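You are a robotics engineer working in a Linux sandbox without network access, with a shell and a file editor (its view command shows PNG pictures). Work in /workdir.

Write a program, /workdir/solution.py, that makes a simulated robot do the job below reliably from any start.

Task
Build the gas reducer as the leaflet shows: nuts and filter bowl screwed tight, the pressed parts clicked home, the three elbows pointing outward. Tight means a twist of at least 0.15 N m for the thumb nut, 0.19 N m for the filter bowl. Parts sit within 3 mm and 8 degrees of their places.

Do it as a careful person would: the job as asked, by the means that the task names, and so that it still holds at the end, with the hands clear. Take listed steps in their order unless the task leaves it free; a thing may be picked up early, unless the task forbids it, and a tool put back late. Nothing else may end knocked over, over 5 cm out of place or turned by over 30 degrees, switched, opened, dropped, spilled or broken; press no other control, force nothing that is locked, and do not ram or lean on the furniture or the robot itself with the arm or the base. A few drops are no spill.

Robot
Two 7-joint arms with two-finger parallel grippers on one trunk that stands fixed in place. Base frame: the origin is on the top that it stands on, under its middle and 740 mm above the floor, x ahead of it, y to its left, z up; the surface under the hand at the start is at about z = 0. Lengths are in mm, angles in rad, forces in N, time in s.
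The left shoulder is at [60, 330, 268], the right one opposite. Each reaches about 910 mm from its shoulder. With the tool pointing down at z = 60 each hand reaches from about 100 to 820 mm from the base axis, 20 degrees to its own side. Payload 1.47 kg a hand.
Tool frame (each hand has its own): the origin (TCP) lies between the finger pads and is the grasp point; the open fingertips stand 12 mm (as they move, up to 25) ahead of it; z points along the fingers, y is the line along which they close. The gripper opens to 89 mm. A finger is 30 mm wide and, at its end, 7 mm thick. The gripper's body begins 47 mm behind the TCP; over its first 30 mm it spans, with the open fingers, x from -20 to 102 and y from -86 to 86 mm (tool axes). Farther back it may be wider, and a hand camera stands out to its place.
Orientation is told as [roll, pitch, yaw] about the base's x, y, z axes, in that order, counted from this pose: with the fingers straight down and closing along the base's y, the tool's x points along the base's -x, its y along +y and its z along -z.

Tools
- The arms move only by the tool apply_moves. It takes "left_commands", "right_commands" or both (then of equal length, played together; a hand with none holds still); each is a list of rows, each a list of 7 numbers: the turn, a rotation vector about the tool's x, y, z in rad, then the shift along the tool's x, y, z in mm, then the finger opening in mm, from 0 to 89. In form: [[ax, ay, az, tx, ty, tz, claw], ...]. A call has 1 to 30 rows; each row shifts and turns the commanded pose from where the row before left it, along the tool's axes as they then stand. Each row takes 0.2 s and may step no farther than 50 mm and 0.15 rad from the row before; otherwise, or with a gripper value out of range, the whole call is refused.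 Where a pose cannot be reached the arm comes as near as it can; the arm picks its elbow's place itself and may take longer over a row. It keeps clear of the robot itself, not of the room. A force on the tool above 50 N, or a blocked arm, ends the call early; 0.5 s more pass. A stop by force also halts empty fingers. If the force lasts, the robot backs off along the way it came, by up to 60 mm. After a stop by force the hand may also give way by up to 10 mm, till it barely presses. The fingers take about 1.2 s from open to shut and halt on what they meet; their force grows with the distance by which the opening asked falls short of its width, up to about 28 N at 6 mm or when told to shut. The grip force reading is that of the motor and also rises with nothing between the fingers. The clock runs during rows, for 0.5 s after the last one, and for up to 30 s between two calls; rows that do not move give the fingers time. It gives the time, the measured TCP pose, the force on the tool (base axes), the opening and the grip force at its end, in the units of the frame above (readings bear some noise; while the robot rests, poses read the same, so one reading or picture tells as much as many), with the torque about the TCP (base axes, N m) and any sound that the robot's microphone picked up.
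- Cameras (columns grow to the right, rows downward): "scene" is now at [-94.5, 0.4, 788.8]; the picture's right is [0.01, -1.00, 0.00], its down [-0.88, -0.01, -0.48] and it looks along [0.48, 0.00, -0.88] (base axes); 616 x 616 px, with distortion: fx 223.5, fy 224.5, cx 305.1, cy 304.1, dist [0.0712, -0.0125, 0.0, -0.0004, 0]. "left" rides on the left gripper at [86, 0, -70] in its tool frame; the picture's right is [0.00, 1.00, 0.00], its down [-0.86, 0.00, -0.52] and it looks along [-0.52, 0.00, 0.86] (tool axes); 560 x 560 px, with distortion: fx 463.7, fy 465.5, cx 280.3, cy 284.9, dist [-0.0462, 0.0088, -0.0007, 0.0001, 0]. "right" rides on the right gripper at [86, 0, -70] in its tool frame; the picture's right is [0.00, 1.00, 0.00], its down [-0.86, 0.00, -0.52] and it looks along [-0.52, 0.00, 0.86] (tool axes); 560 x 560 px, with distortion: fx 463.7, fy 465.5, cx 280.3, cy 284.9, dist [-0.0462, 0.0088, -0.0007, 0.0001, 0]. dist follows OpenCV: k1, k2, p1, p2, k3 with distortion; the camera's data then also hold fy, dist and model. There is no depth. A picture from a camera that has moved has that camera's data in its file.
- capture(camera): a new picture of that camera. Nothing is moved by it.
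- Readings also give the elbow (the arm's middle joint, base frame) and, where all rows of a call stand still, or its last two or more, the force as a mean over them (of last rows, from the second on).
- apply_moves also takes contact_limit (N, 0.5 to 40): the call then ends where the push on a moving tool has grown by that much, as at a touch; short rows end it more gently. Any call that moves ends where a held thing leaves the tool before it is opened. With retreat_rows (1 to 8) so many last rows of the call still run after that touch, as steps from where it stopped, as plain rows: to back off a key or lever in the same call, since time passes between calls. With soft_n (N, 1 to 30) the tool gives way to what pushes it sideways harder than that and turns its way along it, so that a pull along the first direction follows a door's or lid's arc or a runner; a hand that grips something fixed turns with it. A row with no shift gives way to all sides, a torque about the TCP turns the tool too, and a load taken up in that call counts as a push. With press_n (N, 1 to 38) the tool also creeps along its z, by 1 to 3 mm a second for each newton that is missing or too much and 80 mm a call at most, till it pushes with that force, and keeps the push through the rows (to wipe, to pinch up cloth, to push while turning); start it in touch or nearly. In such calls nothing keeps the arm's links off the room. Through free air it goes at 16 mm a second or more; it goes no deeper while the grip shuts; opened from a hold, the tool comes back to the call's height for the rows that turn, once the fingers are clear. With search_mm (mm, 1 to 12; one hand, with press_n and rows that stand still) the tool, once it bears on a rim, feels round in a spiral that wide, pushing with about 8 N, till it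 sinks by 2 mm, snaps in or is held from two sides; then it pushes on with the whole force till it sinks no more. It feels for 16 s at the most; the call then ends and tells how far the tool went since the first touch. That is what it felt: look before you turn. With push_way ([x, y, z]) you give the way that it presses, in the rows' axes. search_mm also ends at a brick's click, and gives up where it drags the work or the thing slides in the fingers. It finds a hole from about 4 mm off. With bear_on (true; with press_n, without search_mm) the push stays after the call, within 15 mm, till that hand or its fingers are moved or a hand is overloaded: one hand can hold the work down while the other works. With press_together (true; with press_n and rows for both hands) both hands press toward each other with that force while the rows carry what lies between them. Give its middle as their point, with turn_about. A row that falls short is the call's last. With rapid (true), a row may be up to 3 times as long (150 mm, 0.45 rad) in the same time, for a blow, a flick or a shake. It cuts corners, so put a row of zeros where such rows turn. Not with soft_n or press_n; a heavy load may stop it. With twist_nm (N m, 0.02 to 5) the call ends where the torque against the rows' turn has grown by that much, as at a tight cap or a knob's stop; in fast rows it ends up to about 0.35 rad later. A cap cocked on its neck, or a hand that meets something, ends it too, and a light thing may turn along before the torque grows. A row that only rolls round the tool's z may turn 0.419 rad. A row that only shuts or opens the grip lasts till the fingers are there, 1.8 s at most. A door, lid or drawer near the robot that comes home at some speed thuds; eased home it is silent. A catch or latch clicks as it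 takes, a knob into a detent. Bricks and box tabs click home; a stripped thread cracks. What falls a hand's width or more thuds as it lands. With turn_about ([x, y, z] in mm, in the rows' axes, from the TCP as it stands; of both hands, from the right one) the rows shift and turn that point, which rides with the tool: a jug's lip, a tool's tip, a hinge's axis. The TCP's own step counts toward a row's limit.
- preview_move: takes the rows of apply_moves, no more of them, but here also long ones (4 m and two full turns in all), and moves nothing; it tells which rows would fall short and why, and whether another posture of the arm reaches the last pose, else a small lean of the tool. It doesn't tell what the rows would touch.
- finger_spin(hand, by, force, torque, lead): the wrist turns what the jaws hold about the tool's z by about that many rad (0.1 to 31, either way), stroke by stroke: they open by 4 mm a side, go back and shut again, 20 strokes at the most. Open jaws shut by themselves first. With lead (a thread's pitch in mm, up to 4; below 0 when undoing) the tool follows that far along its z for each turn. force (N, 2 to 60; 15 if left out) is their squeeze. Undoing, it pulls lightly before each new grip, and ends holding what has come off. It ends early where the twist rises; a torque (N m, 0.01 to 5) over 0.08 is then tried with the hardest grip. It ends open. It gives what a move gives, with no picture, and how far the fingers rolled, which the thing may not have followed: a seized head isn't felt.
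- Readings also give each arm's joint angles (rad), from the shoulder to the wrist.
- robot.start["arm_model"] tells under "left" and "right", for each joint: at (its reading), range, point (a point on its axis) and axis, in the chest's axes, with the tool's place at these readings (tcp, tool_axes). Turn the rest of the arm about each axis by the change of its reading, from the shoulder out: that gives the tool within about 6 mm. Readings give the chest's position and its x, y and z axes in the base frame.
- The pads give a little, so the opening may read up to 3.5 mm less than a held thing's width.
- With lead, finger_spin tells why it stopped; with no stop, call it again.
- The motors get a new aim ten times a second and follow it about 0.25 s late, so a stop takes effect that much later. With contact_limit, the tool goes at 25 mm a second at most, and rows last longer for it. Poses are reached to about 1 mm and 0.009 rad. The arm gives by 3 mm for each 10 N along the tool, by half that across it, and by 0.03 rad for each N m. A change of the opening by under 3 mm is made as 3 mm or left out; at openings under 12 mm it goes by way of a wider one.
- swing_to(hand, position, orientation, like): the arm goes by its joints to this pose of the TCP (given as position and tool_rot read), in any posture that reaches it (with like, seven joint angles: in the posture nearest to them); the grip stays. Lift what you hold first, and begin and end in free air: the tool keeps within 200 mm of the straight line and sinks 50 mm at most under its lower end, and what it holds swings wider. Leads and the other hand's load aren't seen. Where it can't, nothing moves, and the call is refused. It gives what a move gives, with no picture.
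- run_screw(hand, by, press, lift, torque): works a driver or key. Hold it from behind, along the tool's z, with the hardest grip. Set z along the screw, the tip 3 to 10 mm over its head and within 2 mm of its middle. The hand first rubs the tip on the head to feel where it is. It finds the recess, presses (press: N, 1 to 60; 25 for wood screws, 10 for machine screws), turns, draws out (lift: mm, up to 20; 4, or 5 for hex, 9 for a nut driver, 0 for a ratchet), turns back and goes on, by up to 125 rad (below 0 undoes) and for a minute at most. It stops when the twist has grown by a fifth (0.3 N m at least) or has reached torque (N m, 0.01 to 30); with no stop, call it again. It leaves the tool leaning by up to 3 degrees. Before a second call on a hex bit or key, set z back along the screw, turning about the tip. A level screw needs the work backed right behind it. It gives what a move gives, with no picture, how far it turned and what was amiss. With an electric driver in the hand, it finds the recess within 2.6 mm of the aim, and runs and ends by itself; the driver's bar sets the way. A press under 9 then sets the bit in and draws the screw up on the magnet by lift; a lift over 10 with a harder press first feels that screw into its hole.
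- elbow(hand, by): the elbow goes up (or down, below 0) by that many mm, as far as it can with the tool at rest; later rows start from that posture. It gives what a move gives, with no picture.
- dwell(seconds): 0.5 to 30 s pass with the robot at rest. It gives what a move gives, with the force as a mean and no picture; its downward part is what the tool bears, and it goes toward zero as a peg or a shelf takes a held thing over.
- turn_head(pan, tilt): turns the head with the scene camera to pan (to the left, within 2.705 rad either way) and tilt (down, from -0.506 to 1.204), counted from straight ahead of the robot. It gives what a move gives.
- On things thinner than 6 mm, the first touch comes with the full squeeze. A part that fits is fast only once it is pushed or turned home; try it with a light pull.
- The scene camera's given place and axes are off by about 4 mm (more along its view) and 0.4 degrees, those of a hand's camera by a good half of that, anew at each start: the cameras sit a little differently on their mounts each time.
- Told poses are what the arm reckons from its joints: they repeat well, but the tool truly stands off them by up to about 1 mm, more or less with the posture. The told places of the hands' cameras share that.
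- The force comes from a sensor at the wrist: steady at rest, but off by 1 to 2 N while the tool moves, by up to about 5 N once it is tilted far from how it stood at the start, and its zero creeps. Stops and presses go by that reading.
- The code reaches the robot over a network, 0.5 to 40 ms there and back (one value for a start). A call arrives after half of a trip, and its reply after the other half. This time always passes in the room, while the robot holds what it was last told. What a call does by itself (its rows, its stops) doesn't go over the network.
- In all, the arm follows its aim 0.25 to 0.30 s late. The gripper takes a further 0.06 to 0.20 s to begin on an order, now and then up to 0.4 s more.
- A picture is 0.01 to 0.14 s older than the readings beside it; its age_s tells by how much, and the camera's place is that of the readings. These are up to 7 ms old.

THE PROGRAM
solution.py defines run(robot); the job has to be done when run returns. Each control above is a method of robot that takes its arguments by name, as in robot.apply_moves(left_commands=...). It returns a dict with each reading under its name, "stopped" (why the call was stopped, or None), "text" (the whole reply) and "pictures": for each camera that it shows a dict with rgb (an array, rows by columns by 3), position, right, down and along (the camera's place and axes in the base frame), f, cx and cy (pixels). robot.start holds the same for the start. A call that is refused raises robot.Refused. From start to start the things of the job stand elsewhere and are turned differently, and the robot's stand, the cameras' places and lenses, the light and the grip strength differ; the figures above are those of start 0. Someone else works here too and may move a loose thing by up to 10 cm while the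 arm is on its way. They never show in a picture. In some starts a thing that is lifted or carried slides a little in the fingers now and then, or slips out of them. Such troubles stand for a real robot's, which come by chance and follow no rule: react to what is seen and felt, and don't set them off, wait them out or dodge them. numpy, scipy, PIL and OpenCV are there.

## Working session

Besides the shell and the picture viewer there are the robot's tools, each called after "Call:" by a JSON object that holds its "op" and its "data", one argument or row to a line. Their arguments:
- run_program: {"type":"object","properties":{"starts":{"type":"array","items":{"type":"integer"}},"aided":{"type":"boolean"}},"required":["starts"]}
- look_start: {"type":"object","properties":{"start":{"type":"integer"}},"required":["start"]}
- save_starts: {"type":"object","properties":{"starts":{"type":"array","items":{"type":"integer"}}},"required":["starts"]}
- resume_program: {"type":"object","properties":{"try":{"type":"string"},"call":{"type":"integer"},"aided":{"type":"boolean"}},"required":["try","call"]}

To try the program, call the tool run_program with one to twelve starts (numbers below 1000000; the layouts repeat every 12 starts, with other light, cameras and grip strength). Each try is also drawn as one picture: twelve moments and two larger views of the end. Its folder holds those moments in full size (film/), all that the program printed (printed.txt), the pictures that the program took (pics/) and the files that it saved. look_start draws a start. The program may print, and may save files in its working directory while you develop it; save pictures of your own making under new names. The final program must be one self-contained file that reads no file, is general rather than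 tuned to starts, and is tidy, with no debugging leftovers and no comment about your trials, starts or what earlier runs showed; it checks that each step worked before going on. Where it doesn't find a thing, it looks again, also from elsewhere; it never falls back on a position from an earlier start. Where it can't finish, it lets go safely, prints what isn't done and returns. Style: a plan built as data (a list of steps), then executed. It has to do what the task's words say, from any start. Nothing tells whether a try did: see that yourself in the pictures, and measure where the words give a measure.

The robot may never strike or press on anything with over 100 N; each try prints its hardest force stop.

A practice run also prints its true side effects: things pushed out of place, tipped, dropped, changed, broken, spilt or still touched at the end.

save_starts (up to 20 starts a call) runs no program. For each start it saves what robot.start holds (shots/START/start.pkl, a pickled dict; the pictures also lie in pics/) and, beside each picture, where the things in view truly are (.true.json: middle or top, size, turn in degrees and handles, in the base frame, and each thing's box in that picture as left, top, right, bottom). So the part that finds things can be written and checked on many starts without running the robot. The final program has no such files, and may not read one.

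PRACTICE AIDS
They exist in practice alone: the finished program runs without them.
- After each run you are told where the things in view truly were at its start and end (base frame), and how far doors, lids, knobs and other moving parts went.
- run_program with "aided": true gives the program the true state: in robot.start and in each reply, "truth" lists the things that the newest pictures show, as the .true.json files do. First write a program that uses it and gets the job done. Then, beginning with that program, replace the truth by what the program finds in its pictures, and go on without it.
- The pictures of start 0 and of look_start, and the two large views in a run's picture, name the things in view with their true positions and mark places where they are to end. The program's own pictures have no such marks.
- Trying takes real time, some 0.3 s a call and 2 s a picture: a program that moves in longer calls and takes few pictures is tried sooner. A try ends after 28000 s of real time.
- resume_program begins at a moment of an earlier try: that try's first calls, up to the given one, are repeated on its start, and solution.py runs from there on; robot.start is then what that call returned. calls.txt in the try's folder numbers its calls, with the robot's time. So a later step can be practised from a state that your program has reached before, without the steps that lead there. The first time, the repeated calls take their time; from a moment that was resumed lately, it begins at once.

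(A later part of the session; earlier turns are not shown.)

Call:
{"op": "run_program", "data": {
  "starts": [24,25,27,29,30,31,32,33,34,35],
  "aided": true
}}

```text
start 24: the program ran to its end; ended at 1818 s after 688 calls; force stops 0; side effects: none; picture: runs/023_start24/film.png
truly, at the start (base frame, mm): valve lever middle [279.0, 156.0, 4.0], turned 0.0 degrees; diaphragm middle [293.0, 343.0, 11.0], turned -23.0 degrees; main spring middle [122.0, 28.0, 15.0], turned 141.0 degrees; spring seat middle [405.0, 202.0, 7.0], turned 21.0 degrees; reducer cover middle [482.0, 302.0, 27.0], turned 124.0 degrees; filter element middle [466.0, -63.0, 13.0], turned -42.0 degrees; ring magnet middle [277.0, 230.0, 5.0], turned -80.0 degrees; thumb nut middle [482.0, -165.0, 7.0], turned -111.0 degrees; thumb nut middle [194.0, -399.0, 7.0], turned 75.0 degrees; thumb nut middle [147.0, -79.0, 7.0], turned -150.0 degrees; thumb nut middle [363.0, -329.0, 7.0], turned 129.0 degrees; adjuster cap middle [427.0, -161.0, 7.0], turned -120.0 degrees; filter bowl middle [202.0, 18.0, 19.0], turned 166.0 degrees; water elbow middle [475.0, -340.0, 9.0], turned 113.0 degrees; water elbow middle [378.0, -392.0, 9.0], turned 137.0 degrees; gas elbow middle [402.0, -248.0, 8.0], turned 23.0 degrees
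truly, at the end (base frame, mm): reducer cover middle [346.0, 0.0, 86.0], turned 90.0 degrees; filter element middle [345.0, 88.0, 51.0], turned -39.0 degrees; ring magnet middle [345.0, 89.0, 69.0], turned -80.0 degrees; thumb nut middle [384.0, 39.0, 73.0], turned -118.0 degrees; thumb nut middle [384.0, -39.0, 73.0], turned 54.0 degrees; thumb nut middle [306.0, -39.0, 73.0], turned -162.0 degrees; thumb nut middle [306.0, 39.0, 73.0], turned 115.0 degrees; adjuster cap middle [346.0, 0.0, 111.0], turned -119.0 degrees; filter bowl middle [345.0, 88.0, 57.0], turned -98.0 degrees; water elbow middle [475.0, -340.0, 9.0], turned 113.0 degrees; water elbow middle [378.0, -392.0, 9.0], turned 137.0 degrees; gas elbow middle [273.0, 10.0, 50.0], turned 180.0 degrees; temperature sensor middle [417.0, -17.0, 50.0], turned -117.0 degrees; inlet bung middle [417.0, 19.0, 44.0], turned 61.0 degrees
valve lever: the valve lever slipped out of the fingers
filter bowl: the filter bowl is no longer where it was
gas elbow: the gas elbow cannot be reached from above
gas elbow: the gas elbow cannot be reached from above
gas elbow: the gas elbow cannot be reached from above
gas elbow: the gas elbow cannot be reached from above
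gas elbow: the gas elbow cannot be reached from above
Not done: gas elbow, water elbow, water elbow
real 2161s, in calls 1935s, pictures 138

start 25: the program ran to its end; ended at 541 s after 330 calls; force stops 0; side effects: none; picture: runs/023_start25/film.png
truly, at the start (base frame, mm): valve pin middle [366.0, 371.0, 7.0], turned -64.0 degrees; valve lever middle [242.0, 648.0, 4.0], turned 41.0 degrees; diaphragm middle [392.0, 482.0, 11.0], turned 158.0 degrees; main spring middle [348.0, 571.0, 15.0], turned 10.0 degrees; spring seat middle [472.0, 268.0, 7.0], turned -164.0 degrees; reducer cover middle [257.0, 421.0, 27.0], turned -173.0 degrees; filter element middle [467.0, 200.0, 13.0], turned -158.0 degrees; ring magnet middle [469.0, 312.0, 5.0], turned -173.0 degrees; thumb nut middle [463.0, 42.0, 7.0], turned -22.0 degrees; thumb nut middle [478.0, -144.0, 7.0], turned -14.0 degrees; thumb nut middle [368.0, -21.0, 7.0], turned -154.0 degrees; adjuster cap middle [347.0, -214.0, 7.0], turned -1.0 degrees; filter bowl middle [446.0, 382.0, 19.0], turned 83.0 degrees; water elbow middle [153.0, 38.0, 9.0], turned 75.0 degrees; water elbow middle [359.0, -173.0, 9.0], turned -71.0 degrees; gas elbow middle [174.0, -197.0, 8.0], turned -6.0 degrees
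truly, at the end (base frame, mm): diaphragm middle [344.0, 200.0, 65.0], turned 170.0 degrees; main spring middle [343.0, 200.0, 73.0], turned 6.0 degrees; spring seat middle [344.0, 200.0, 90.0], turned -135.0 degrees; reducer cover middle [257.0, 421.0, 27.0], turned -173.0 degrees; filter element middle [467.0, 200.0, 13.0], turned -158.0 degrees; ring magnet middle [469.0, 312.0, 5.0], turned -173.0 degrees; thumb nut middle [463.0, 42.0, 7.0], turned -22.0 degrees; thumb nut middle [478.0, -144.0, 7.0], turned -14.0 degrees; thumb nut middle [368.0, -21.0, 7.0], turned -154.0 degrees; adjuster cap middle [347.0, -214.0, 7.0], turned -1.0 degrees; filter bowl middle [446.0, 382.0, 19.0], turned 83.0 degrees; water elbow middle [153.0, 38.0, 9.0], turned 75.0 degrees; water elbow middle [359.0, -173.0, 9.0], turned -71.0 degrees; gas elbow middle [174.0, -197.0, 8.0], turned -6.0 degrees; temperature sensor middle [417.0, 183.0, 50.0], turned -137.0 degrees; inlet bung middle [417.0, 219.0, 44.0], turned -72.0 degrees
valve lever: the valve lever sits askew in the fingers
cover: the cover is no longer where it was
cover: the cover is no longer where it was
cover: the cover is no longer where it was
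cover: the cover is no longer where it was
cover: the cover is no longer where it was
Not done: cover, thumb nut, thumb nut, thumb nut, thumb nut, adjuster cap, filter element, ring magnet, filter bowl, gas elbow, water elbow, water elbow
real 687s, in calls 527s, pictures 72

start 27: the program ran to its end; ended at 1579 s after 577 calls; force stops 0; side effects: none; picture: runs/023_start27/film.png
truly, at the start (base frame, mm): valve pin middle [387.0, 286.0, 7.0], turned -27.0 degrees; valve lever middle [175.0, 300.0, 4.0], turned 175.0 degrees; diaphragm middle [220.0, 470.0, 11.0], turned 126.0 degrees; main spring middle [466.0, 154.0, 15.0], turned 151.0 degrees; spring seat middle [337.0, 313.0, 7.0], turned -76.0 degrees; reducer cover middle [358.0, 522.0, 27.0], turned -62.0 degrees; filter element middle [368.0, 387.0, 13.0], turned 39.0 degrees; ring magnet middle [435.0, 313.0, 5.0], turned -144.0 degrees; thumb nut middle [363.0, -229.0, 7.0], turned -166.0 degrees; thumb nut middle [368.0, -79.0, 7.0], turned 166.0 degrees; thumb nut middle [347.0, -312.0, 7.0], turned 166.0 degrees; thumb nut middle [372.0, -130.0, 7.0], turned -100.0 degrees; adjuster cap middle [477.0, 51.0, 7.0], turned 84.0 degrees; filter bowl middle [472.0, 421.0, 19.0], turned 179.0 degrees; water elbow middle [147.0, -139.0, 9.0], turned -121.0 degrees; water elbow middle [439.0, -77.0, 9.0], turned -119.0 degrees
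truly, at the end (base frame, mm): reducer cover middle [346.0, 100.0, 86.0], turned -90.0 degrees; filter element middle [368.0, 387.0, 13.0], turned 39.0 degrees; ring magnet middle [435.0, 313.0, 5.0], turned -144.0 degrees; thumb nut middle [306.0, 139.0, 73.0], turned -171.0 degrees; thumb nut middle [384.0, 139.0, 73.0], turned 149.0 degrees; thumb nut middle [384.0, 61.0, 73.0], turned 151.0 degrees; thumb nut middle [306.0, 61.0, 73.0], turned -127.0 degrees; adjuster cap middle [346.0, 100.0, 112.0], turned 100.0 degrees; filter bowl middle [472.0, 421.0, 19.0], turned 179.0 degrees; water elbow middle [147.0, -139.0, 9.0], turned -121.0 degrees; water elbow middle [439.0, -77.0, 9.0], turned -119.0 degrees; gas elbow middle [160.0, 91.0, 8.0], turned 50.0 degrees; temperature sensor middle [417.0, 83.0, 50.0], turned -166.0 degrees; inlet bung middle [417.0, 119.0, 44.0], turned 79.0 degrees
valve lever: no valve lever is to be seen
adjuster cap: the adjuster cap cannot be reached from above
adjuster cap: the adjuster cap cannot be reached from above
adjuster cap: the adjuster cap cannot be reached from above
adjuster cap: the adjuster cap cannot be reached from above
adjuster cap: the adjuster cap cannot be reached from above
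Not done: adjuster cap, filter element, ring magnet, filter bowl, gas elbow, water elbow, water elbow
real 1892s, in calls 1650s, pictures 127

start 29: the program ran to its end; ended at 1865 s after 723 calls; force stops 0; side effects: none; picture: runs/023_start29/film.png
truly, at the start (base frame, mm): valve pin middle [381.0, 525.0, 7.0], turned -158.0 degrees; valve lever middle [145.0, 153.0, 4.0], turned 97.0 degrees; diaphragm middle [225.0, 335.0, 11.0], turned -92.0 degrees; main spring middle [227.0, 487.0, 15.0], turned -41.0 degrees; reducer cover middle [356.0, 420.0, 27.0], turned 167.0 degrees; filter element middle [413.0, 290.0, 13.0], turned -147.0 degrees; ring magnet middle [294.0, 280.0, 5.0], turned -150.0 degrees; thumb nut middle [513.0, -201.0, 7.0], turned 16.0 degrees; thumb nut middle [185.0, 72.0, 7.0], turned -101.0 degrees; thumb nut middle [435.0, -71.0, 7.0], turned -61.0 degrees; thumb nut middle [357.0, -295.0, 7.0], turned 59.0 degrees; adjuster cap middle [145.0, -164.0, 7.0], turned -155.0 degrees; filter bowl middle [475.0, 426.0, 19.0], turned -13.0 degrees; water elbow middle [136.0, -42.0, 9.0], turned -56.0 degrees; water elbow middle [439.0, -185.0, 9.0], turned 108.0 degrees; gas elbow middle [367.0, -199.0, 8.0], turned 159.0 degrees
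truly, at the end (base frame, mm): reducer cover middle [345.0, 100.0, 86.0], turned 180.0 degrees; thumb nut middle [306.0, 139.0, 73.0], turned -39.0 degrees; thumb nut middle [384.0, 139.0, 73.0], turned -104.0 degrees; thumb nut middle [306.0, 61.0, 73.0], turned -82.0 degrees; thumb nut middle [384.0, 61.0, 73.0], turned 38.0 degrees; adjuster cap middle [345.0, 100.0, 111.0], turned -156.0 degrees; filter bowl middle [345.0, 188.0, 62.0], turned -27.0 degrees; water elbow middle [138.0, -40.0, 9.0], turned -55.0 degrees; water elbow middle [439.0, -185.0, 9.0], turned 108.0 degrees; gas elbow middle [367.0, -199.0, 8.0], turned 159.0 degrees; temperature sensor middle [417.0, 83.0, 50.0], turned -166.0 degrees; inlet bung middle [417.0, 119.0, 45.0], turned 60.0 degrees
filter bowl: the filter bowl slipped out of the fingers
filter bowl: no filter bowl is to be seen
filter bowl: the filter bowl is no longer where it was
filter bowl: the filter bowl cannot be reached from above
filter bowl: the filter bowl is no longer where it was
Not done: filter bowl, gas elbow, water elbow, water elbow
real 2261s, in calls 1968s, pictures 150

start 30: the program ran to its end; ended at 1880 s after 728 calls; force stops 0; side effects: none; picture: runs/023_start30/film.png
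truly, at the start (base frame, mm): valve pin middle [345.0, 267.0, 7.0], turned 179.0 degrees; valve lever middle [97.0, 220.0, 4.0], turned -69.0 degrees; diaphragm middle [142.0, 127.0, 11.0], turned 129.0 degrees; main spring middle [386.0, -187.0, 15.0], turned 12.0 degrees; spring seat middle [33.0, 189.0, 7.0], turned -140.0 degrees; reducer cover middle [328.0, 413.0, 27.0], turned -25.0 degrees; filter element middle [357.0, 218.0, 13.0], turned 23.0 degrees; ring magnet middle [522.0, 264.0, 5.0], turned -71.0 degrees; thumb nut middle [428.0, -229.0, 7.0], turned -84.0 degrees; thumb nut middle [521.0, -306.0, 7.0], turned 123.0 degrees; thumb nut middle [418.0, -286.0, 7.0], turned -175.0 degrees; thumb nut middle [134.0, -1.0, 7.0], turned -20.0 degrees; adjuster cap middle [519.0, -362.0, 7.0], turned -65.0 degrees; filter bowl middle [475.0, 117.0, 19.0], turned 113.0 degrees; water elbow middle [385.0, -364.0, 9.0], turned 23.0 degrees; water elbow middle [351.0, -292.0, 9.0], turned -139.0 degrees
truly, at the end (base frame, mm): reducer cover middle [345.0, 0.0, 86.0], turned -90.0 degrees; thumb nut middle [306.0, -39.0, 73.0], turned -112.0 degrees; thumb nut middle [384.0, -39.0, 73.0], turned 98.0 degrees; thumb nut middle [306.0, 39.0, 73.0], turned 171.0 degrees; thumb nut middle [384.0, 39.0, 73.0], turned -30.0 degrees; adjuster cap middle [345.0, 0.0, 111.0], turned -66.0 degrees; filter bowl middle [345.0, 88.0, 57.0], turned 132.0 degrees; water elbow middle [385.0, -364.0, 9.0], turned 23.0 degrees; water elbow middle [351.0, -292.0, 9.0], turned -139.0 degrees; gas elbow middle [272.0, 10.0, 50.0], turned -174.0 degrees; temperature sensor middle [417.0, -17.0, 50.0], turned -170.0 degrees; inlet bung middle [417.0, 19.0, 44.0], turned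 -41.0 degrees
valve lever: there is no way for the valve lever to its place
valve lever: the right arm fell short
valve lever: the valve lever slipped out of the fingers
thumb nut: the thumb nut slipped out of the fingers
gas elbow: the fingers met something beside the gas elbow
gas elbow: the fingers met something beside the gas elbow
gas elbow: the fingers met something beside the gas elbow
gas elbow: the fingers met something beside the gas elbow
gas elbow: the fingers met something beside the gas elbow
Not done: gas elbow, water elbow, water elbow
real 2211s, in calls 2036s, pictures 135

start 31: the program ran to its end; ended at 1562 s after 549 calls; force stops 0; side effects: none; picture: runs/023_start31/film.png
truly, at the start (base frame, mm): valve pin middle [376.0, 339.0, 7.0], turned 37.0 degrees; valve lever middle [355.0, 282.0, 4.0], turned 11.0 degrees; diaphragm middle [293.0, 415.0, 11.0], turned 30.0 degrees; main spring middle [424.0, 549.0, 15.0], turned 50.0 degrees; spring seat middle [427.0, 310.0, 7.0], turned 3.0 degrees; reducer cover middle [545.0, 422.0, 27.0], turned -178.0 degrees; filter element middle [200.0, 89.0, 13.0], turned 81.0 degrees; ring magnet middle [152.0, 301.0, 5.0], turned -90.0 degrees; thumb nut middle [401.0, -268.0, 7.0], turned -23.0 degrees; thumb nut middle [481.0, 32.0, 7.0], turned 161.0 degrees; thumb nut middle [387.0, -109.0, 7.0], turned -127.0 degrees; thumb nut middle [372.0, -372.0, 7.0], turned -156.0 degrees; adjuster cap middle [260.0, -280.0, 7.0], turned -161.0 degrees; filter bowl middle [218.0, 234.0, 19.0], turned 52.0 degrees; water elbow middle [426.0, -165.0, 9.0], turned 50.0 degrees; water elbow middle [521.0, -208.0, 9.0], turned 51.0 degrees
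truly, at the end (base frame, mm): reducer cover middle [346.0, 100.0, 86.0], turned -180.0 degrees; filter element middle [345.0, 187.0, 51.0], turned 82.0 degrees; ring magnet middle [152.0, 301.0, 5.0], turned -90.0 degrees; thumb nut middle [306.0, 139.0, 73.0], turned -41.0 degrees; thumb nut middle [384.0, 139.0, 73.0], turned 152.0 degrees; thumb nut middle [306.0, 61.0, 73.0], turned -141.0 degrees; thumb nut middle [384.0, 61.0, 73.0], turned -164.0 degrees; adjuster cap middle [346.0, 100.0, 111.0], turned -161.0 degrees; filter bowl middle [218.0, 234.0, 19.0], turned 52.0 degrees; water elbow middle [426.0, -165.0, 9.0], turned 50.0 degrees; water elbow middle [521.0, -208.0, 9.0], turned 51.0 degrees; gas elbow middle [156.0, -119.0, 8.0], turned -77.0 degrees; temperature sensor middle [417.0, 83.0, 50.0], turned -142.0 degrees; inlet bung middle [417.0, 119.0, 45.0], turned 55.0 degrees
ring magnet: the right arm was stopped: stopped in row 4 (right hand): the arm was blocked (arm near the robot's body); the commanded pose is now the measured one
ring magnet: the right arm was stopped: stopped in row 4 (right hand): the arm was blocked (arm near the robot's body); the commanded pose is now the measured one
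ring magnet: the right arm was stopped: stopped in row 4 (right hand): the arm was blocked (arm near the robot's body); the commanded pose is now the measured one
ring magnet: the right arm was stopped: stopped in row 4 (right hand): the arm was blocked (arm near the robot's body); the commanded pose is now the measured one
ring magnet: the right arm was stopped: stopped in row 4 (right hand): the arm was blocked (arm near the robot's body); the commanded pose is now the measured one
Not done: ring magnet, filter bowl, gas elbow, water elbow, water elbow
real 1850s, in calls 1665s, pictures 104

start 32: the program ran to its end; ended at 447 s after 197 calls; force stops 0; side effects: none; picture: runs/023_start32/film.png
truly, at the start (base frame, mm): valve pin middle [480.0, 212.0, 7.0], turned 0.0 degrees; valve lever middle [177.0, 362.0, 4.0], turned -131.0 degrees; diaphragm middle [217.0, 479.0, 11.0], turned -118.0 degrees; main spring middle [217.0, 628.0, 15.0], turned -164.0 degrees; spring seat middle [358.0, 420.0, 7.0], turned 88.0 degrees; reducer cover middle [418.0, 520.0, 27.0], turned -80.0 degrees; filter element middle [463.0, 291.0, 13.0], turned -76.0 degrees; ring magnet middle [399.0, 367.0, 5.0], turned -12.0 degrees; thumb nut middle [63.0, 164.0, 7.0], turned -51.0 degrees; thumb nut middle [361.0, -123.0, 7.0], turned -69.0 degrees; thumb nut middle [375.0, -78.0, 7.0], turned -91.0 degrees; thumb nut middle [360.0, 11.0, 7.0], turned 91.0 degrees; adjuster cap middle [408.0, -155.0, 7.0], turned 20.0 degrees; filter bowl middle [556.0, 485.0, 19.0], turned -88.0 degrees; water elbow middle [141.0, -77.0, 9.0], turned 87.0 degrees; water elbow middle [182.0, 198.0, 9.0], turned 174.0 degrees
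truly, at the end (base frame, mm): valve pin middle [345.0, 216.0, 37.0], turned 0.0 degrees; valve lever middle [177.0, 362.0, 4.0], turned -131.0 degrees; diaphragm middle [217.0, 479.0, 11.0], turned -118.0 degrees; main spring middle [217.0, 628.0, 15.0], turned -164.0 degrees; spring seat middle [358.0, 420.0, 7.0], turned 88.0 degrees; reducer cover middle [418.0, 520.0, 27.0], turned -80.0 degrees; filter element middle [463.0, 291.0, 13.0], turned -76.0 degrees; ring magnet middle [399.0, 367.0, 5.0], turned -12.0 degrees; thumb nut middle [63.0, 164.0, 7.0], turned -51.0 degrees; thumb nut middle [361.0, -123.0, 7.0], turned -69.0 degrees; thumb nut middle [375.0, -78.0, 7.0], turned -91.0 degrees; thumb nut middle [360.0, 11.0, 7.0], turned 91.0 degrees; adjuster cap middle [408.0, -155.0, 7.0], turned 20.0 degrees; filter bowl middle [556.0, 485.0, 19.0], turned -88.0 degrees; water elbow middle [141.0, -77.0, 9.0], turned 87.0 degrees; water elbow middle [182.0, 198.0, 9.0], turned 174.0 degrees
valve lever: the valve lever cannot be reached from above
valve lever: the valve lever cannot be reached from above
valve lever: the valve lever cannot be reached from above
valve lever: the valve lever cannot be reached from above
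valve lever: the valve lever cannot be reached from above
Not done: valve lever, diaphragm, main spring, spring seat, cover, thumb nut, thumb nut, thumb nut, thumb nut, adjuster cap, filter element, ring magnet, filter bowl, gas elbow, water elbow, water elbow
real 587s, in calls 372s, pictures 40

start 33: the program ran to its end; ended at 1846 s after 666 calls; force stops 0; side effects: none; picture: runs/023_start33/film.png
truly, at the start (base frame, mm): valve pin middle [344.0, 345.0, 7.0], turned 179.0 degrees; valve lever middle [387.0, 261.0, 4.0], turned -89.0 degrees; main spring middle [147.0, 108.0, 15.0], turned 16.0 degrees; spring seat middle [191.0, 257.0, 7.0], turned 177.0 degrees; reducer cover middle [450.0, 483.0, 27.0], turned 87.0 degrees; filter element middle [269.0, 301.0, 13.0], turned -74.0 degrees; ring magnet middle [211.0, 157.0, 5.0], turned 125.0 degrees; thumb nut middle [475.0, 98.0, 7.0], turned 177.0 degrees; thumb nut middle [511.0, -314.0, 7.0], turned -95.0 degrees; thumb nut middle [360.0, -108.0, 7.0], turned -96.0 degrees; thumb nut middle [28.0, -134.0, 7.0], turned 58.0 degrees; adjuster cap middle [149.0, 6.0, 7.0], turned 122.0 degrees; filter bowl middle [471.0, -2.0, 19.0], turned 146.0 degrees; water elbow middle [453.0, -87.0, 9.0], turned 10.0 degrees; water elbow middle [327.0, -24.0, 12.0], turned 80.0 degrees; gas elbow middle [193.0, -316.0, 8.0], turned 25.0 degrees
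truly, at the end (base frame, mm): reducer cover middle [345.0, 99.0, 86.0], turned 90.0 degrees; thumb nut middle [384.0, 139.0, 73.0], turned 170.0 degrees; thumb nut middle [384.0, 61.0, 73.0], turned -115.0 degrees; thumb nut middle [306.0, 61.0, 73.0], turned -111.0 degrees; thumb nut middle [306.0, 139.0, 73.0], turned 45.0 degrees; adjuster cap middle [345.0, 99.0, 111.0], turned 152.0 degrees; filter bowl middle [345.0, 188.0, 57.0], turned 13.0 degrees; water elbow middle [453.0, -87.0, 9.0], turned 10.0 degrees; water elbow middle [327.0, -24.0, 12.0], turned 80.0 degrees; gas elbow middle [193.0, -316.0, 8.0], turned 25.0 degrees; temperature sensor middle [417.0, 83.0, 50.0], turned -155.0 degrees; inlet bung middle [417.0, 119.0, 44.0], turned 147.0 degrees
gas elbow: the gas elbow cannot be reached from above
gas elbow: the gas elbow cannot be reached from above
gas elbow: the gas elbow cannot be reached from above
gas elbow: the gas elbow cannot be reached from above
gas elbow: the gas elbow cannot be reached from above
Not done: gas elbow, water elbow, water elbow
real 2218s, in calls 1960s, pictures 130

start 34: the program ran to its end; ended at 1928 s after 756 calls; force stops 0; side effects: none; picture: runs/023_start34/film.png
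truly, at the start (base frame, mm): valve pin middle [294.0, 261.0, 7.0], turned -162.0 degrees; valve lever middle [236.0, 369.0, 4.0], turned -12.0 degrees; diaphragm middle [137.0, -4.0, 11.0], turned 91.0 degrees; main spring middle [467.0, -47.0, 15.0], turned 76.0 degrees; spring seat middle [397.0, 267.0, 7.0], turned 27.0 degrees; reducer cover middle [149.0, 137.0, 27.0], turned -139.0 degrees; filter element middle [369.0, 130.0, 13.0], turned 31.0 degrees; ring magnet middle [349.0, 244.0, 5.0], turned -78.0 degrees; thumb nut middle [197.0, -120.0, 7.0], turned 34.0 degrees; thumb nut middle [442.0, -248.0, 7.0], turned 167.0 degrees; thumb nut middle [420.0, -313.0, 7.0], turned -122.0 degrees; thumb nut middle [146.0, -194.0, 7.0], turned -107.0 degrees; adjuster cap middle [234.0, -465.0, 7.0], turned 46.0 degrees; filter bowl middle [533.0, 179.0, 19.0], turned 126.0 degrees; water elbow middle [206.0, -400.0, 9.0], turned -173.0 degrees; water elbow middle [356.0, -537.0, 9.0], turned -90.0 degrees
truly, at the end (base frame, mm): reducer cover middle [346.0, -50.0, 86.0], turned -90.0 degrees; thumb nut middle [384.0, -11.0, 73.0], turned 27.0 degrees; thumb nut middle [306.0, -11.0, 73.0], turned 153.0 degrees; thumb nut middle [384.0, -89.0, 73.0], turned -135.0 degrees; thumb nut middle [306.0, -89.0, 73.0], turned -154.0 degrees; adjuster cap middle [346.0, -50.0, 111.0], turned 77.0 degrees; filter bowl middle [345.0, 38.0, 57.0], turned -11.0 degrees; water elbow middle [206.0, -400.0, 9.0], turned -173.0 degrees; water elbow middle [356.0, -537.0, 9.0], turned -90.0 degrees; gas elbow middle [263.0, -50.0, 49.0], turned -92.0 degrees; temperature sensor middle [417.0, -67.0, 50.0], turned -119.0 degrees; inlet bung middle [417.0, -31.0, 44.0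], turned 64.0 degrees
ring magnet: the ring magnet is no longer where it was
water elbow: the water elbow cannot be reached from above
water elbow: the water elbow cannot be reached from above
water elbow: the water elbow cannot be reached from above
water elbow: the water elbow cannot be reached from above
water elbow: the water elbow cannot be reached from above
Not done: water elbow, water elbow
real 2286s, in calls 2082s, pictures 141

start 35: the program ran to its end; ended at 1480 s after 504 calls; force stops 1, the hardest at 50 N; side effects: none; picture: runs/023_start35/film.png
truly, at the start (base frame, mm): valve pin middle [499.0, 345.0, 7.0], turned 5.0 degrees; valve lever middle [263.0, 364.0, 4.0], turned -142.0 degrees; diaphragm middle [133.0, 195.0, 11.0], turned -33.0 degrees; main spring middle [395.0, 504.0, 15.0], turned -141.0 degrees; spring seat middle [489.0, 172.0, 7.0], turned -6.0 degrees; reducer cover middle [374.0, 364.0, 27.0], turned -93.0 degrees; filter element middle [239.0, 25.0, 13.0], turned 7.0 degrees; thumb nut middle [417.0, -344.0, 7.0], turned 42.0 degrees; thumb nut middle [453.0, 117.0, 7.0], turned 104.0 degrees; thumb nut middle [106.0, -123.0, 7.0], turned 74.0 degrees; thumb nut middle [169.0, -84.0, 7.0], turned -8.0 degrees; adjuster cap middle [155.0, 55.0, 7.0], turned -20.0 degrees; filter bowl middle [333.0, 271.0, 19.0], turned 14.0 degrees; water elbow middle [200.0, -364.0, 9.0], turned -130.0 degrees; water elbow middle [401.0, -154.0, 9.0], turned 120.0 degrees; gas elbow middle [81.0, -53.0, 8.0], turned 64.0 degrees
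truly, at the end (base frame, mm): reducer cover middle [346.0, 101.0, 86.0], turned -90.0 degrees; filter element middle [239.0, 25.0, 13.0], turned 7.0 degrees; thumb nut middle [384.0, 61.0, 73.0], turned 29.0 degrees; thumb nut middle [384.0, 139.0, 73.0], turned 99.0 degrees; thumb nut middle [306.0, 139.0, 73.0], turned 51.0 degrees; thumb nut middle [306.0, 61.0, 73.0], turned -38.0 degrees; adjuster cap middle [345.0, 100.0, 112.0], turned -20.0 degrees; filter bowl middle [333.0, 271.0, 19.0], turned 14.0 degrees; water elbow middle [200.0, -364.0, 9.0], turned -130.0 degrees; water elbow middle [401.0, -154.0, 9.0], turned 120.0 degrees; gas elbow middle [81.0, -53.0, 8.0], turned 64.0 degrees; temperature sensor middle [417.0, 83.0, 50.0], turned -160.0 degrees; inlet bung middle [417.0, 119.0, 45.0], turned -70.0 degrees
main spring: the main spring is no longer where it was
adjuster cap: the adjuster cap cannot be reached from above
adjuster cap: the adjuster cap cannot be reached from above
adjuster cap: the adjuster cap cannot be reached from above
adjuster cap: the adjuster cap cannot be reached from above
adjuster cap: the adjuster cap cannot be reached from above
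Not done: adjuster cap, filter element, ring magnet, filter bowl, gas elbow, water elbow, water elbow
real 1838s, in calls 1661s, pictures 103
```

```bash
cd /workdir; wc -l dev/src/*.py dev/*.py; cat dev/src/00_head.py dev/src/10_geometry.py dev/src/40_motion.py
```

```text
    13 dev/src/00_head.py
    98 dev/src/10_geometry.py
   153 dev/src/15_shapes.py
   238 dev/src/20_view.py
   135 dev/src/30_models.py
   188 dev/src/35_scan.py
   327 dev/src/40_motion.py
    49 dev/src/45_plan.py
   223 dev/src/50_bench.py
   333 dev/src/60_job.py
   280 dev/src/70_build.py
    48 dev/base0.py
    15 dev/e1.py
    41 dev/e2.py
     5 dev/e3.py
    32 dev/e4.py
    39 dev/e5.py
    31 dev/e6.py
    29 dev/e7.py
     9 dev/e8.py
     2 dev/e9.py
    41 dev/fitbody.py
    39 dev/fitparts.py
    52 dev/harness.py
    14 dev/mont.py
     4 dev/sub.py
    32 dev/testscan.py
   113 dev/tools.py
  2583 total
"""Builds the gas reducer as its leaflet shows."""

import copy
import itertools
from dataclasses import dataclass, field
from functools import cached_property, lru_cache, partial

import cv2
import numpy as np
from scipy import ndimage
from scipy.spatial import ConvexHull, cKDTree
from scipy.spatial.transform import Rotation

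# ---------------------------------------------------------------- geometry

EX, EY, EZ = np.eye(3)
DOWN = np.diag([-1.0, 1.0, -1.0])


def first(entry):
    return entry[0]


def vec(*values):
    return np.array(values, float)


def norm(v):
    return float(np.linalg.norm(v))


def unit(v):
    return v / np.maximum(np.linalg.norm(v, axis=-1, keepdims=True), 1e-12)


def wrap(angle, period=2 * np.pi):
    return (angle + period / 2) % period - period / 2


def turn(rotvec):
    return cv2.Rodrigues(np.asarray(rotvec, float))[0]


def rotvec(R):
    return Rotation.from_matrix(R).as_rotvec()


def angle_between(a, b):
    return float(np.arccos(np.clip(unit(a) @ unit(b), -1, 1)))


def heading(v):
    return float(np.arctan2(v[1], v[0]))


def toward(angle):
    return vec(np.cos(angle), np.sin(angle), 0)


def yaws(count):
    return np.arange(count) * 2 * np.pi / count


def swing(a, b):
    """The shortest turn that takes direction a to direction b."""
    return turn(unit(np.cross(a, b)) * angle_between(a, b))


def attitude(yaw, tilt=0.0):
    """Tool axes; a positive tilt raises the camera's side of the hand."""
    return turn(EZ * yaw) @ turn(EY * tilt) @ DOWN


class Pose:
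    def __init__(self, p=(0, 0, 0), R=None):
        self.p = np.array(p, float)
        self.R = np.eye(3) if R is None else np.array(R, float)

    def __call__(self, points):
        return np.asarray(points, float) @ self.R.T + self.p

    def __matmul__(self, other):
        return Pose(self(other.p), self.R @ other.R)

    @property
    def inv(self):
        return Pose(-self.R.T @ self.p, self.R.T)

    @property
    def axis(self):
        return self.R[:, 2]

    @property
    def yaw(self):
        return heading(self.R[:, 1]) - np.pi / 2

    def shifted(self, by):
        return Pose(self.p + by, self.R)

    def raised(self, by):
        return self.shifted(EZ * by)

    def turned(self, by, about):
        Q = turn(by)
        return Pose(about + Q @ (self.p - about), Q @ self.R)


def flat_pose(x, y, z=0.0, yaw=0.0):
    return Pose((x, y, z), turn(EZ * yaw))


# ---------------------------------------------------------------- the hand and what it must not meet

TRAVEL_HEIGHT = 62.0  # over the tallest loose part, wherever it may have been put


class Trouble(Exception):
    """A step did not go as meant; it may be tried again."""


def tip_reach(opening):
    """How far the fingertips stand ahead of the TCP."""
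    return float(np.sqrt(55.0 ** 2 - (opening / 2 - 9) ** 2) - 30.0)


@lru_cache(maxsize=64)
def hand_balls(opening):
    """Balls (x, y, z, radius) in the tool frame that outline the hand."""
    tip, half = tip_reach(opening), opening / 2
    balls = []
    for side in (-1, 1):
        balls += [(x, side * (half + 3.3), tip - back, 3.4)
                  for x in np.linspace(-11.8, 11.8, 7) for back in (3.2, 7, 12, 19, 27, 36)]
        balls += [(x, side * (half + 9), tip - back, 3.3) for x in (-5, 0, 5) for back in (14, 21, 29, 37)]
        balls += [(x, side * (half + 11), tip - 47, 7) for x in (-9, 0, 9)]
        balls += [(0, side * (half + out), tip - back, 9) for out, back in ((24, 61), (40, 71), (32, 86))]
    balls += [(0, y, z, r) for z, r, wide in ((-70, 24, 29), (-95, 31, 22), (-125, 38, 10)) for y in (-wide, 0, wide)]
    balls += [(-44, y, z, 15) for y in (-7, 7) for z in (-92, -110)]
    balls += [(95, 0, -85, 20), (72, 0, -102, 12), (52, 0, -115, 12)]
    balls += [(0, 0, -160, 46), (0, 0, -200, 51), (0, 0, -242, 54)]
    return np.array(balls, float)


def placed(balls, *poses):
    return np.vstack([np.c_[pose(balls[:, :3]), balls[:, 3]] for pose in poses])


def clearance(balls, things, enough=20.0):
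    """The least gap between the balls and any of the (shape, pose) pairs, counted up to enough."""
    gap = enough
    for shape, pose in things:
        local = (balls[:, :3] - pose.p) @ pose.R
        near = (np.abs(local - shape.middle) - shape.half).max(1) < balls[:, 3] + gap
        if near.any():
            distances, _ = shape.tree.query(local[near], distance_upper_bound=balls[near, 3].max() + gap)
            gap = min(gap, float((distances - balls[near, 3]).min()))
    return gap


def lowest(balls):
    return float((balls[:, 2] - balls[:, 3]).min())


# ---------------------------------------------------------------- arms

def straight(a, b, step=45.0, angle=0.14):
    """Poses from a (left out) to b, each within one row of the one before."""
    about = rotvec(a.R.T @ b.R)
    count = int(max(1, np.ceil(norm(b.p - a.p) / step), np.ceil(norm(about) / angle)))
    return [Pose(a.p + (b.p - a.p) * t, a.R @ turn(about * t)) for t in np.arange(1, count + 1) / count]


def through(poses, **limits):
    return [pose for a, b in zip(poses, poses[1:]) for pose in straight(a, b, **limits)]


class Chain:
    """The arm's kinematics. Like the arm itself, it follows a path with the least joint motion."""

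    def __init__(self, model, chest):
        self.zero = np.array(model["at"], float)
        self.range = np.array(model["range"], float)
        self.points = chest(model["point"])
        self.axes = unit(np.array(model["axis"], float) @ chest.R.T)
        self.tool = chest @ Pose(model["tcp"], np.array(model["tool_axes"]).T)
        self.foot = self.points[0] * (1, 1, 0)

    def forward(self, q):
        R, t = np.eye(3), np.zeros(3)
        points, axes = np.empty((7, 3)), np.empty((7, 3))
        for i in range(7):
            points[i], axes[i] = R @ self.points[i] + t, R @ self.axes[i]
            R = R @ turn(self.axes[i] * (q[i] - self.zero[i]))
            t = points[i] - R @ self.points[i]
        return Pose(t, R) @ self.tool, points, axes

    def solve(self, q, goal, tidy=0):
        """Joints near q that reach the goal; for the first tidy rounds the elbow is also drawn upright."""
        for i in range(tidy + 12):
            tool, points, axes = self.forward(q)
            error = np.r_[(goal.p - tool.p) / 1000, cv2.Rodrigues(goal.R @ tool.R.T)[0].ravel()]
            if i >= tidy and norm(error) < 3e-4:
                return q
            J = np.r_[np.cross(axes, tool.p - points).T / 1000, axes.T]
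            wish = -0.3 * q * (0, 0, 1, 0, 0, 0, 0) * (i < tidy)
            step = wish + J.T @ np.linalg.solve(J @ J.T + 1e-5 * np.eye(6), error - J @ wish)
            q = q + step * min(1.0, 0.5 / max(norm(step), 1e-9))
        return None

    def slack(self, q):
        """How far the joints are from their limits, the arm from stretched, and the wrist from over the shoulder."""
        wrist = self.forward(q)[1][5] - self.foot
        return min(*(q - self.range[:, 0]), *(self.range[:, 1] - q), q[3] - 0.45, (norm(wrist[:2]) - 100) / 300)

    @staticmethod
    def sprawl(q):
        """How far the elbow lies over to one side, from 0 for upright to 1 for level."""
        return abs(np.sin(q[1]) * np.sin(q[2]))

    def follow(self, q, poses):
        """The joints along a path, or None where it runs into a limit."""
        track, least = [], min(0.04, self.slack(q) - 0.005)
        for pose in poses:
            before, q = q, self.solve(q, pose)
            if q is None or np.abs(q - before).max() > 0.7 or self.slack(q) < least:
                return None
            track.append(q)
        return track

    def keeps_clear(self, track, things):
        balls = []
        for q in track:
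            elbow, wrist, flange = self.forward(q)[1][[3, 5, 6]]
            balls += [(*point, 72) for point in np.linspace(elbow, wrist, 5)] + [(*flange, 55)]
        return lowest(np.array(balls)) > 15 and clearance(np.array(balls), things, 6) > 5

    def reaches(self, pose, things):
        """Whether the pose can be had with the elbow up."""
        out = pose((0, 0, -190)) - self.foot
        if not 150 < norm(out[:2]) < 730:
            return False
        q = vec(heading(out), 0.2, 0, 2.0, 0, 1.0, self.polar(pose)[5] - np.pi)
        q[[0, 6]] *= self.axes[0, 2], -self.axes[0, 2]
        q = self.solve(q, pose, tidy=8)
        return q is not None and self.slack(q) > 0.06 and self.keeps_clear([q], things)

    def polar(self, pose):
        """Radius, bearing and height about the arm's foot; then the tool's lean and roll from that bearing."""
        out = pose.p - self.foot
        bearing = heading(out)
        R = turn(-EZ * bearing) @ pose.R
        lean = swing(-EZ, R[:, 2])
        roll = Pose(R=lean.T @ R).yaw % (2 * np.pi)
        return vec(norm(out[:2]), bearing, out[2], *rotvec(lean)[:2], roll)

    def from_polar(self, values):
        radius, bearing, height, lean_x, lean_y, roll = values
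        B = turn(EZ * bearing)
        return Pose(self.foot + B @ vec(radius, 0, height), B @ turn((lean_x, lean_y, 0)) @ attitude(roll))

    def crowding(self, poses):
        """By how much the hand comes nearer to the other arm or to the head's pole than the robot likes."""
        palms = np.array([pose((15, 0, -90))[:2] for pose in poses])
        posts = ((self.foot[:2] * (1, -1), 215), (np.zeros(2), 150))
        return np.array([max(0.0, room - np.linalg.norm(palms - post, axis=1).min()) for post, room in posts])

    def arcs(self, start, goal, laps):
        """Ways round the arm's foot from start to goal, the low and short ones first."""
        a, b = self.polar(start), self.polar(goal)
        b[5] += 2 * np.pi * laps
        courses = [[a, b]]
        for rise in (0, 50, 110, 200):
            over_a, over_b = a.copy(), b.copy()
            over_a[2] = over_b[2] = max(a[2], b[2]) + rise
            ring = [np.r_[340, over_a[1:]], np.r_[340, over_b[1:]]]
            courses += [[a, over_a, over_b, b], [a, *ring, b], [a, over_a, *ring, over_b, b]]
        for stations in courses:
            poses = [start]
            for u, v in zip(stations, stations[1:]):
                d = v - u
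                length = norm((d[0], d[1] * max(u[0], v[0]), d[2]))
                count = int(np.ceil(max(length / 44, norm((d[3], d[4], d[5] + d[1])) / 0.125) - 0.01))
                poses += [self.from_polar(u + d * (i + 1) / count) for i in range(count)]
            yield through(poses) or [goal]


class Arm:
    def __init__(self, robot, side):
        self.robot, self.side = robot, side
        start = robot.start
        chest = Pose(start["chest position"], np.array(start["chest axes"]).T)
        self.chain = Chain(start["arm_model"][side], chest)
        self.sign = float(np.sign(self.chain.foot[1]))
        self.mount = Mount()
        self.load = None  # the part in the fingers, with its pose in the tool frame
        self.clicks = 0
        self.trail = []  # the last way travelled
        self.note(start)
        self.unloaded = self.force  # the force reading before the last touch
        self.claw = min(89.0, self.width)

    def note(self, reply):
        def read(name):
            return np.array(reply[f"{self.side}_{name}"], float)
        self.pose = Pose(read("position"), Rotation.from_euler("xyz", read("tool_rot")).as_matrix() @ DOWN)
        self.q, self.force, self.width = read("joint angles"), read("wrist_force"), float(read("grip_width"))
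        self.aim = self.pose  # the commanded pose, from which rows count
        self.clicks += any(sound in reply["text"].partition("heard:")[2].partition("\n")[0] for sound in ("snap", "click"))
        if "left the tool" in (reply.get("stopped") or ""):
            self.load = None
        return reply

    def rows(self, poses):
        steps = [a.inv @ b for a, b in zip([self.aim] + poses, poses)]
        return [[*map(float, rotvec(step.R)), *map(float, step.p), float(self.claw)] for step in steps]

    def send(self, rows, **options):
        for i in range(0, len(rows), 30):
            aim, batch = self.aim, rows[i:i + 30]
            for row in batch:
                aim = aim @ Pose(row[3:6], turn(row[:3]))
            reply = self.note(self.robot.apply_moves(**{f"{self.side}_commands": batch}, **options))
            if reply["stopped"] or "out of reach" in reply["text"]:
                break
            if np.any([row[:6] for row in batch[-2:]]):
                self.aim = aim
        return reply

    def still(self, count):
        return [[0.0] * 6 + [float(self.claw)]] * count

    def line(self, goal, step=45.0, rest=0, **options):
        return self.send(self.rows(straight(self.aim, goal, step)) + self.still(rest), **options)

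    def rise(self, by, rest=0):
        return self.line(self.aim.raised(by), step=15, rest=rest)

    def feel(self, goal):
        """Creeps toward the goal and tells whether a touch stopped it."""
        self.unloaded = self.force
        return bool(self.line(goal, step=1.2, contact_limit=3)["stopped"])

    def push(self, force):
        """Presses down. The arm gives outward under load, so the push is aimed a little toward its foot."""
        way = unit(0.3 * unit((self.chain.foot - self.pose.p) * (1, 1, 0)) - EZ)
        return self.send(self.still(8), press_n=force, push_way=(way @ self.pose.R).tolist())

    def relax(self):
        """Gives way till the tool bears no more than it did before the touch."""
        for _ in range(6):
            if norm(self.force - self.unloaded) > 1.6:
                self.line(self.aim.shifted((self.force - self.unloaded) * (0.2, 0.2, 0.36)), rest=3)

    def grip(self, opening):
        self.claw = float(np.clip(opening, 0, 89))
        return self.send(self.still(3))

    def look(self):
        picture = self.robot.capture(camera=self.side)["pictures"][self.side]
        return View(picture, self.mount, self.pose, self.width)

    def links(self, with_hand=True):
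        """The arm as a row of (shape, pose) pairs."""
        joints = np.vstack([self.chain.forward(self.q)[1][[1, 2, 3, 5, 6]], self.pose((0, 0, -60))])
        joints = joints if with_hand else joints[:3]
        return [(ARM_LINK, Pose(point)) for point in np.r_[joints, spread(joints[:-1], joints[1:], 60)[0]]]

    def outline(self):
        balls = np.vstack([hand_balls(opening) for opening in {round(self.width), round(max(self.width, self.claw))}])
        return np.r_[balls, placed(self.load.kind.shape.balls, self.load.pose)] if self.load else balls

    def permits(self, *legs):
        """Asks the robot whether it would keep clear of itself on these legs of a path."""
        legs = [leg for leg in legs if leg]
        stride = sum(map(len, legs)) // (30 - len(legs)) + 1
        poses = [pose for leg in legs for pose in leg[::-stride][::-1]]
        try:
            reply = self.robot.preview_move(**{f"{self.side}_commands": self.rows(poses)})
        except self.robot.Refused:
            return False
        return "fall short" not in reply["text"]

    def routes(self, goal, things, then=(), start=None, outline=None):
        """Clear ways to the goal, each with its straight sequel through the poses in then and the last joints."""
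        pose, q = start or (self.aim, self.q)
        outline = self.outline() if outline is None else outline
        ends = placed(outline, pose, goal)
        room, height = clearance(ends, things, 16) - 1.5, min(lowest(ends) - 2, TRAVEL_HEIGHT)
        onward, crowding = through([goal, *then]), self.chain.crowding([pose, goal]) + 4
        roll = self.chain.polar(goal)[5] - self.chain.polar(pose)[5]
        for laps in (0, -np.sign(roll)):
            for path in self.chain.arcs(pose, goal, laps):
                if (self.chain.crowding(path) > crowding).any():
                    continue
                swept = placed(outline, *through([pose] + path, step=14))
                if lowest(swept) < height or clearance(swept, things, room + 0.1) < room:
                    continue
                track = self.chain.follow(q, path + onward)
                if track and self.chain.keeps_clear(track[::-2], things):
                    yield path, onward, track[-1]
                elif laps:
                    break

    def route(self, goal, things, then=(), tries=12):
        ways = itertools.islice(self.routes(goal, things, then), tries)
        return next((path for path, onward, _ in ways if self.permits(path, onward)), None)

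    def travel(self, path, rest=2):
        self.trail = [self.aim] + path
        reply = self.send(self.rows(path) + self.still(rest))
        if reply["stopped"]:
            raise Trouble(f"the {self.side} arm was stopped: {reply['stopped']}")
        if norm(self.pose.p - path[-1].p) > 12 or norm(rotvec(self.pose.R.T @ path[-1].R)) > 0.08:
            raise Trouble(f"the {self.side} arm fell short")

    def way_back(self, things):
        """As much of the last way travelled, backward, as is clear."""
        if not self.trail:
            return []
        here = int(np.argmin([norm(pose.p - self.aim.p) + 200 * norm(pose.R - self.aim.R) for pose in self.trail]))
        lift, outline = max(0.0, self.aim.p[2] - self.trail[here].p[2]), self.outline()
        path = through([self.aim] + [pose.raised(lift) for pose in self.trail[here::-1]])
        return list(itertools.takewhile(lambda pose: clearance(placed(outline, pose), things) > 10
                                        and lowest(placed(outline, pose)) > TRAVEL_HEIGHT - 10, path))

    def tidy_elbow(self):
        """Brings the elbow back upright where it has drifted."""
        like = self.chain.solve(self.q, self.pose, tidy=40)
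        if like is None or self.chain.slack(like) < 0.05 or np.abs(like - self.q).max() < 0.3:
            return
        angles = Rotation.from_matrix(self.pose.R @ DOWN).as_euler("xyz")
        try:
            self.note(self.robot.swing_to(hand=self.side, position=self.pose.p.tolist(),
                                          orientation=angles.tolist(), like=like.tolist()))
        except self.robot.Refused:
            pass
```

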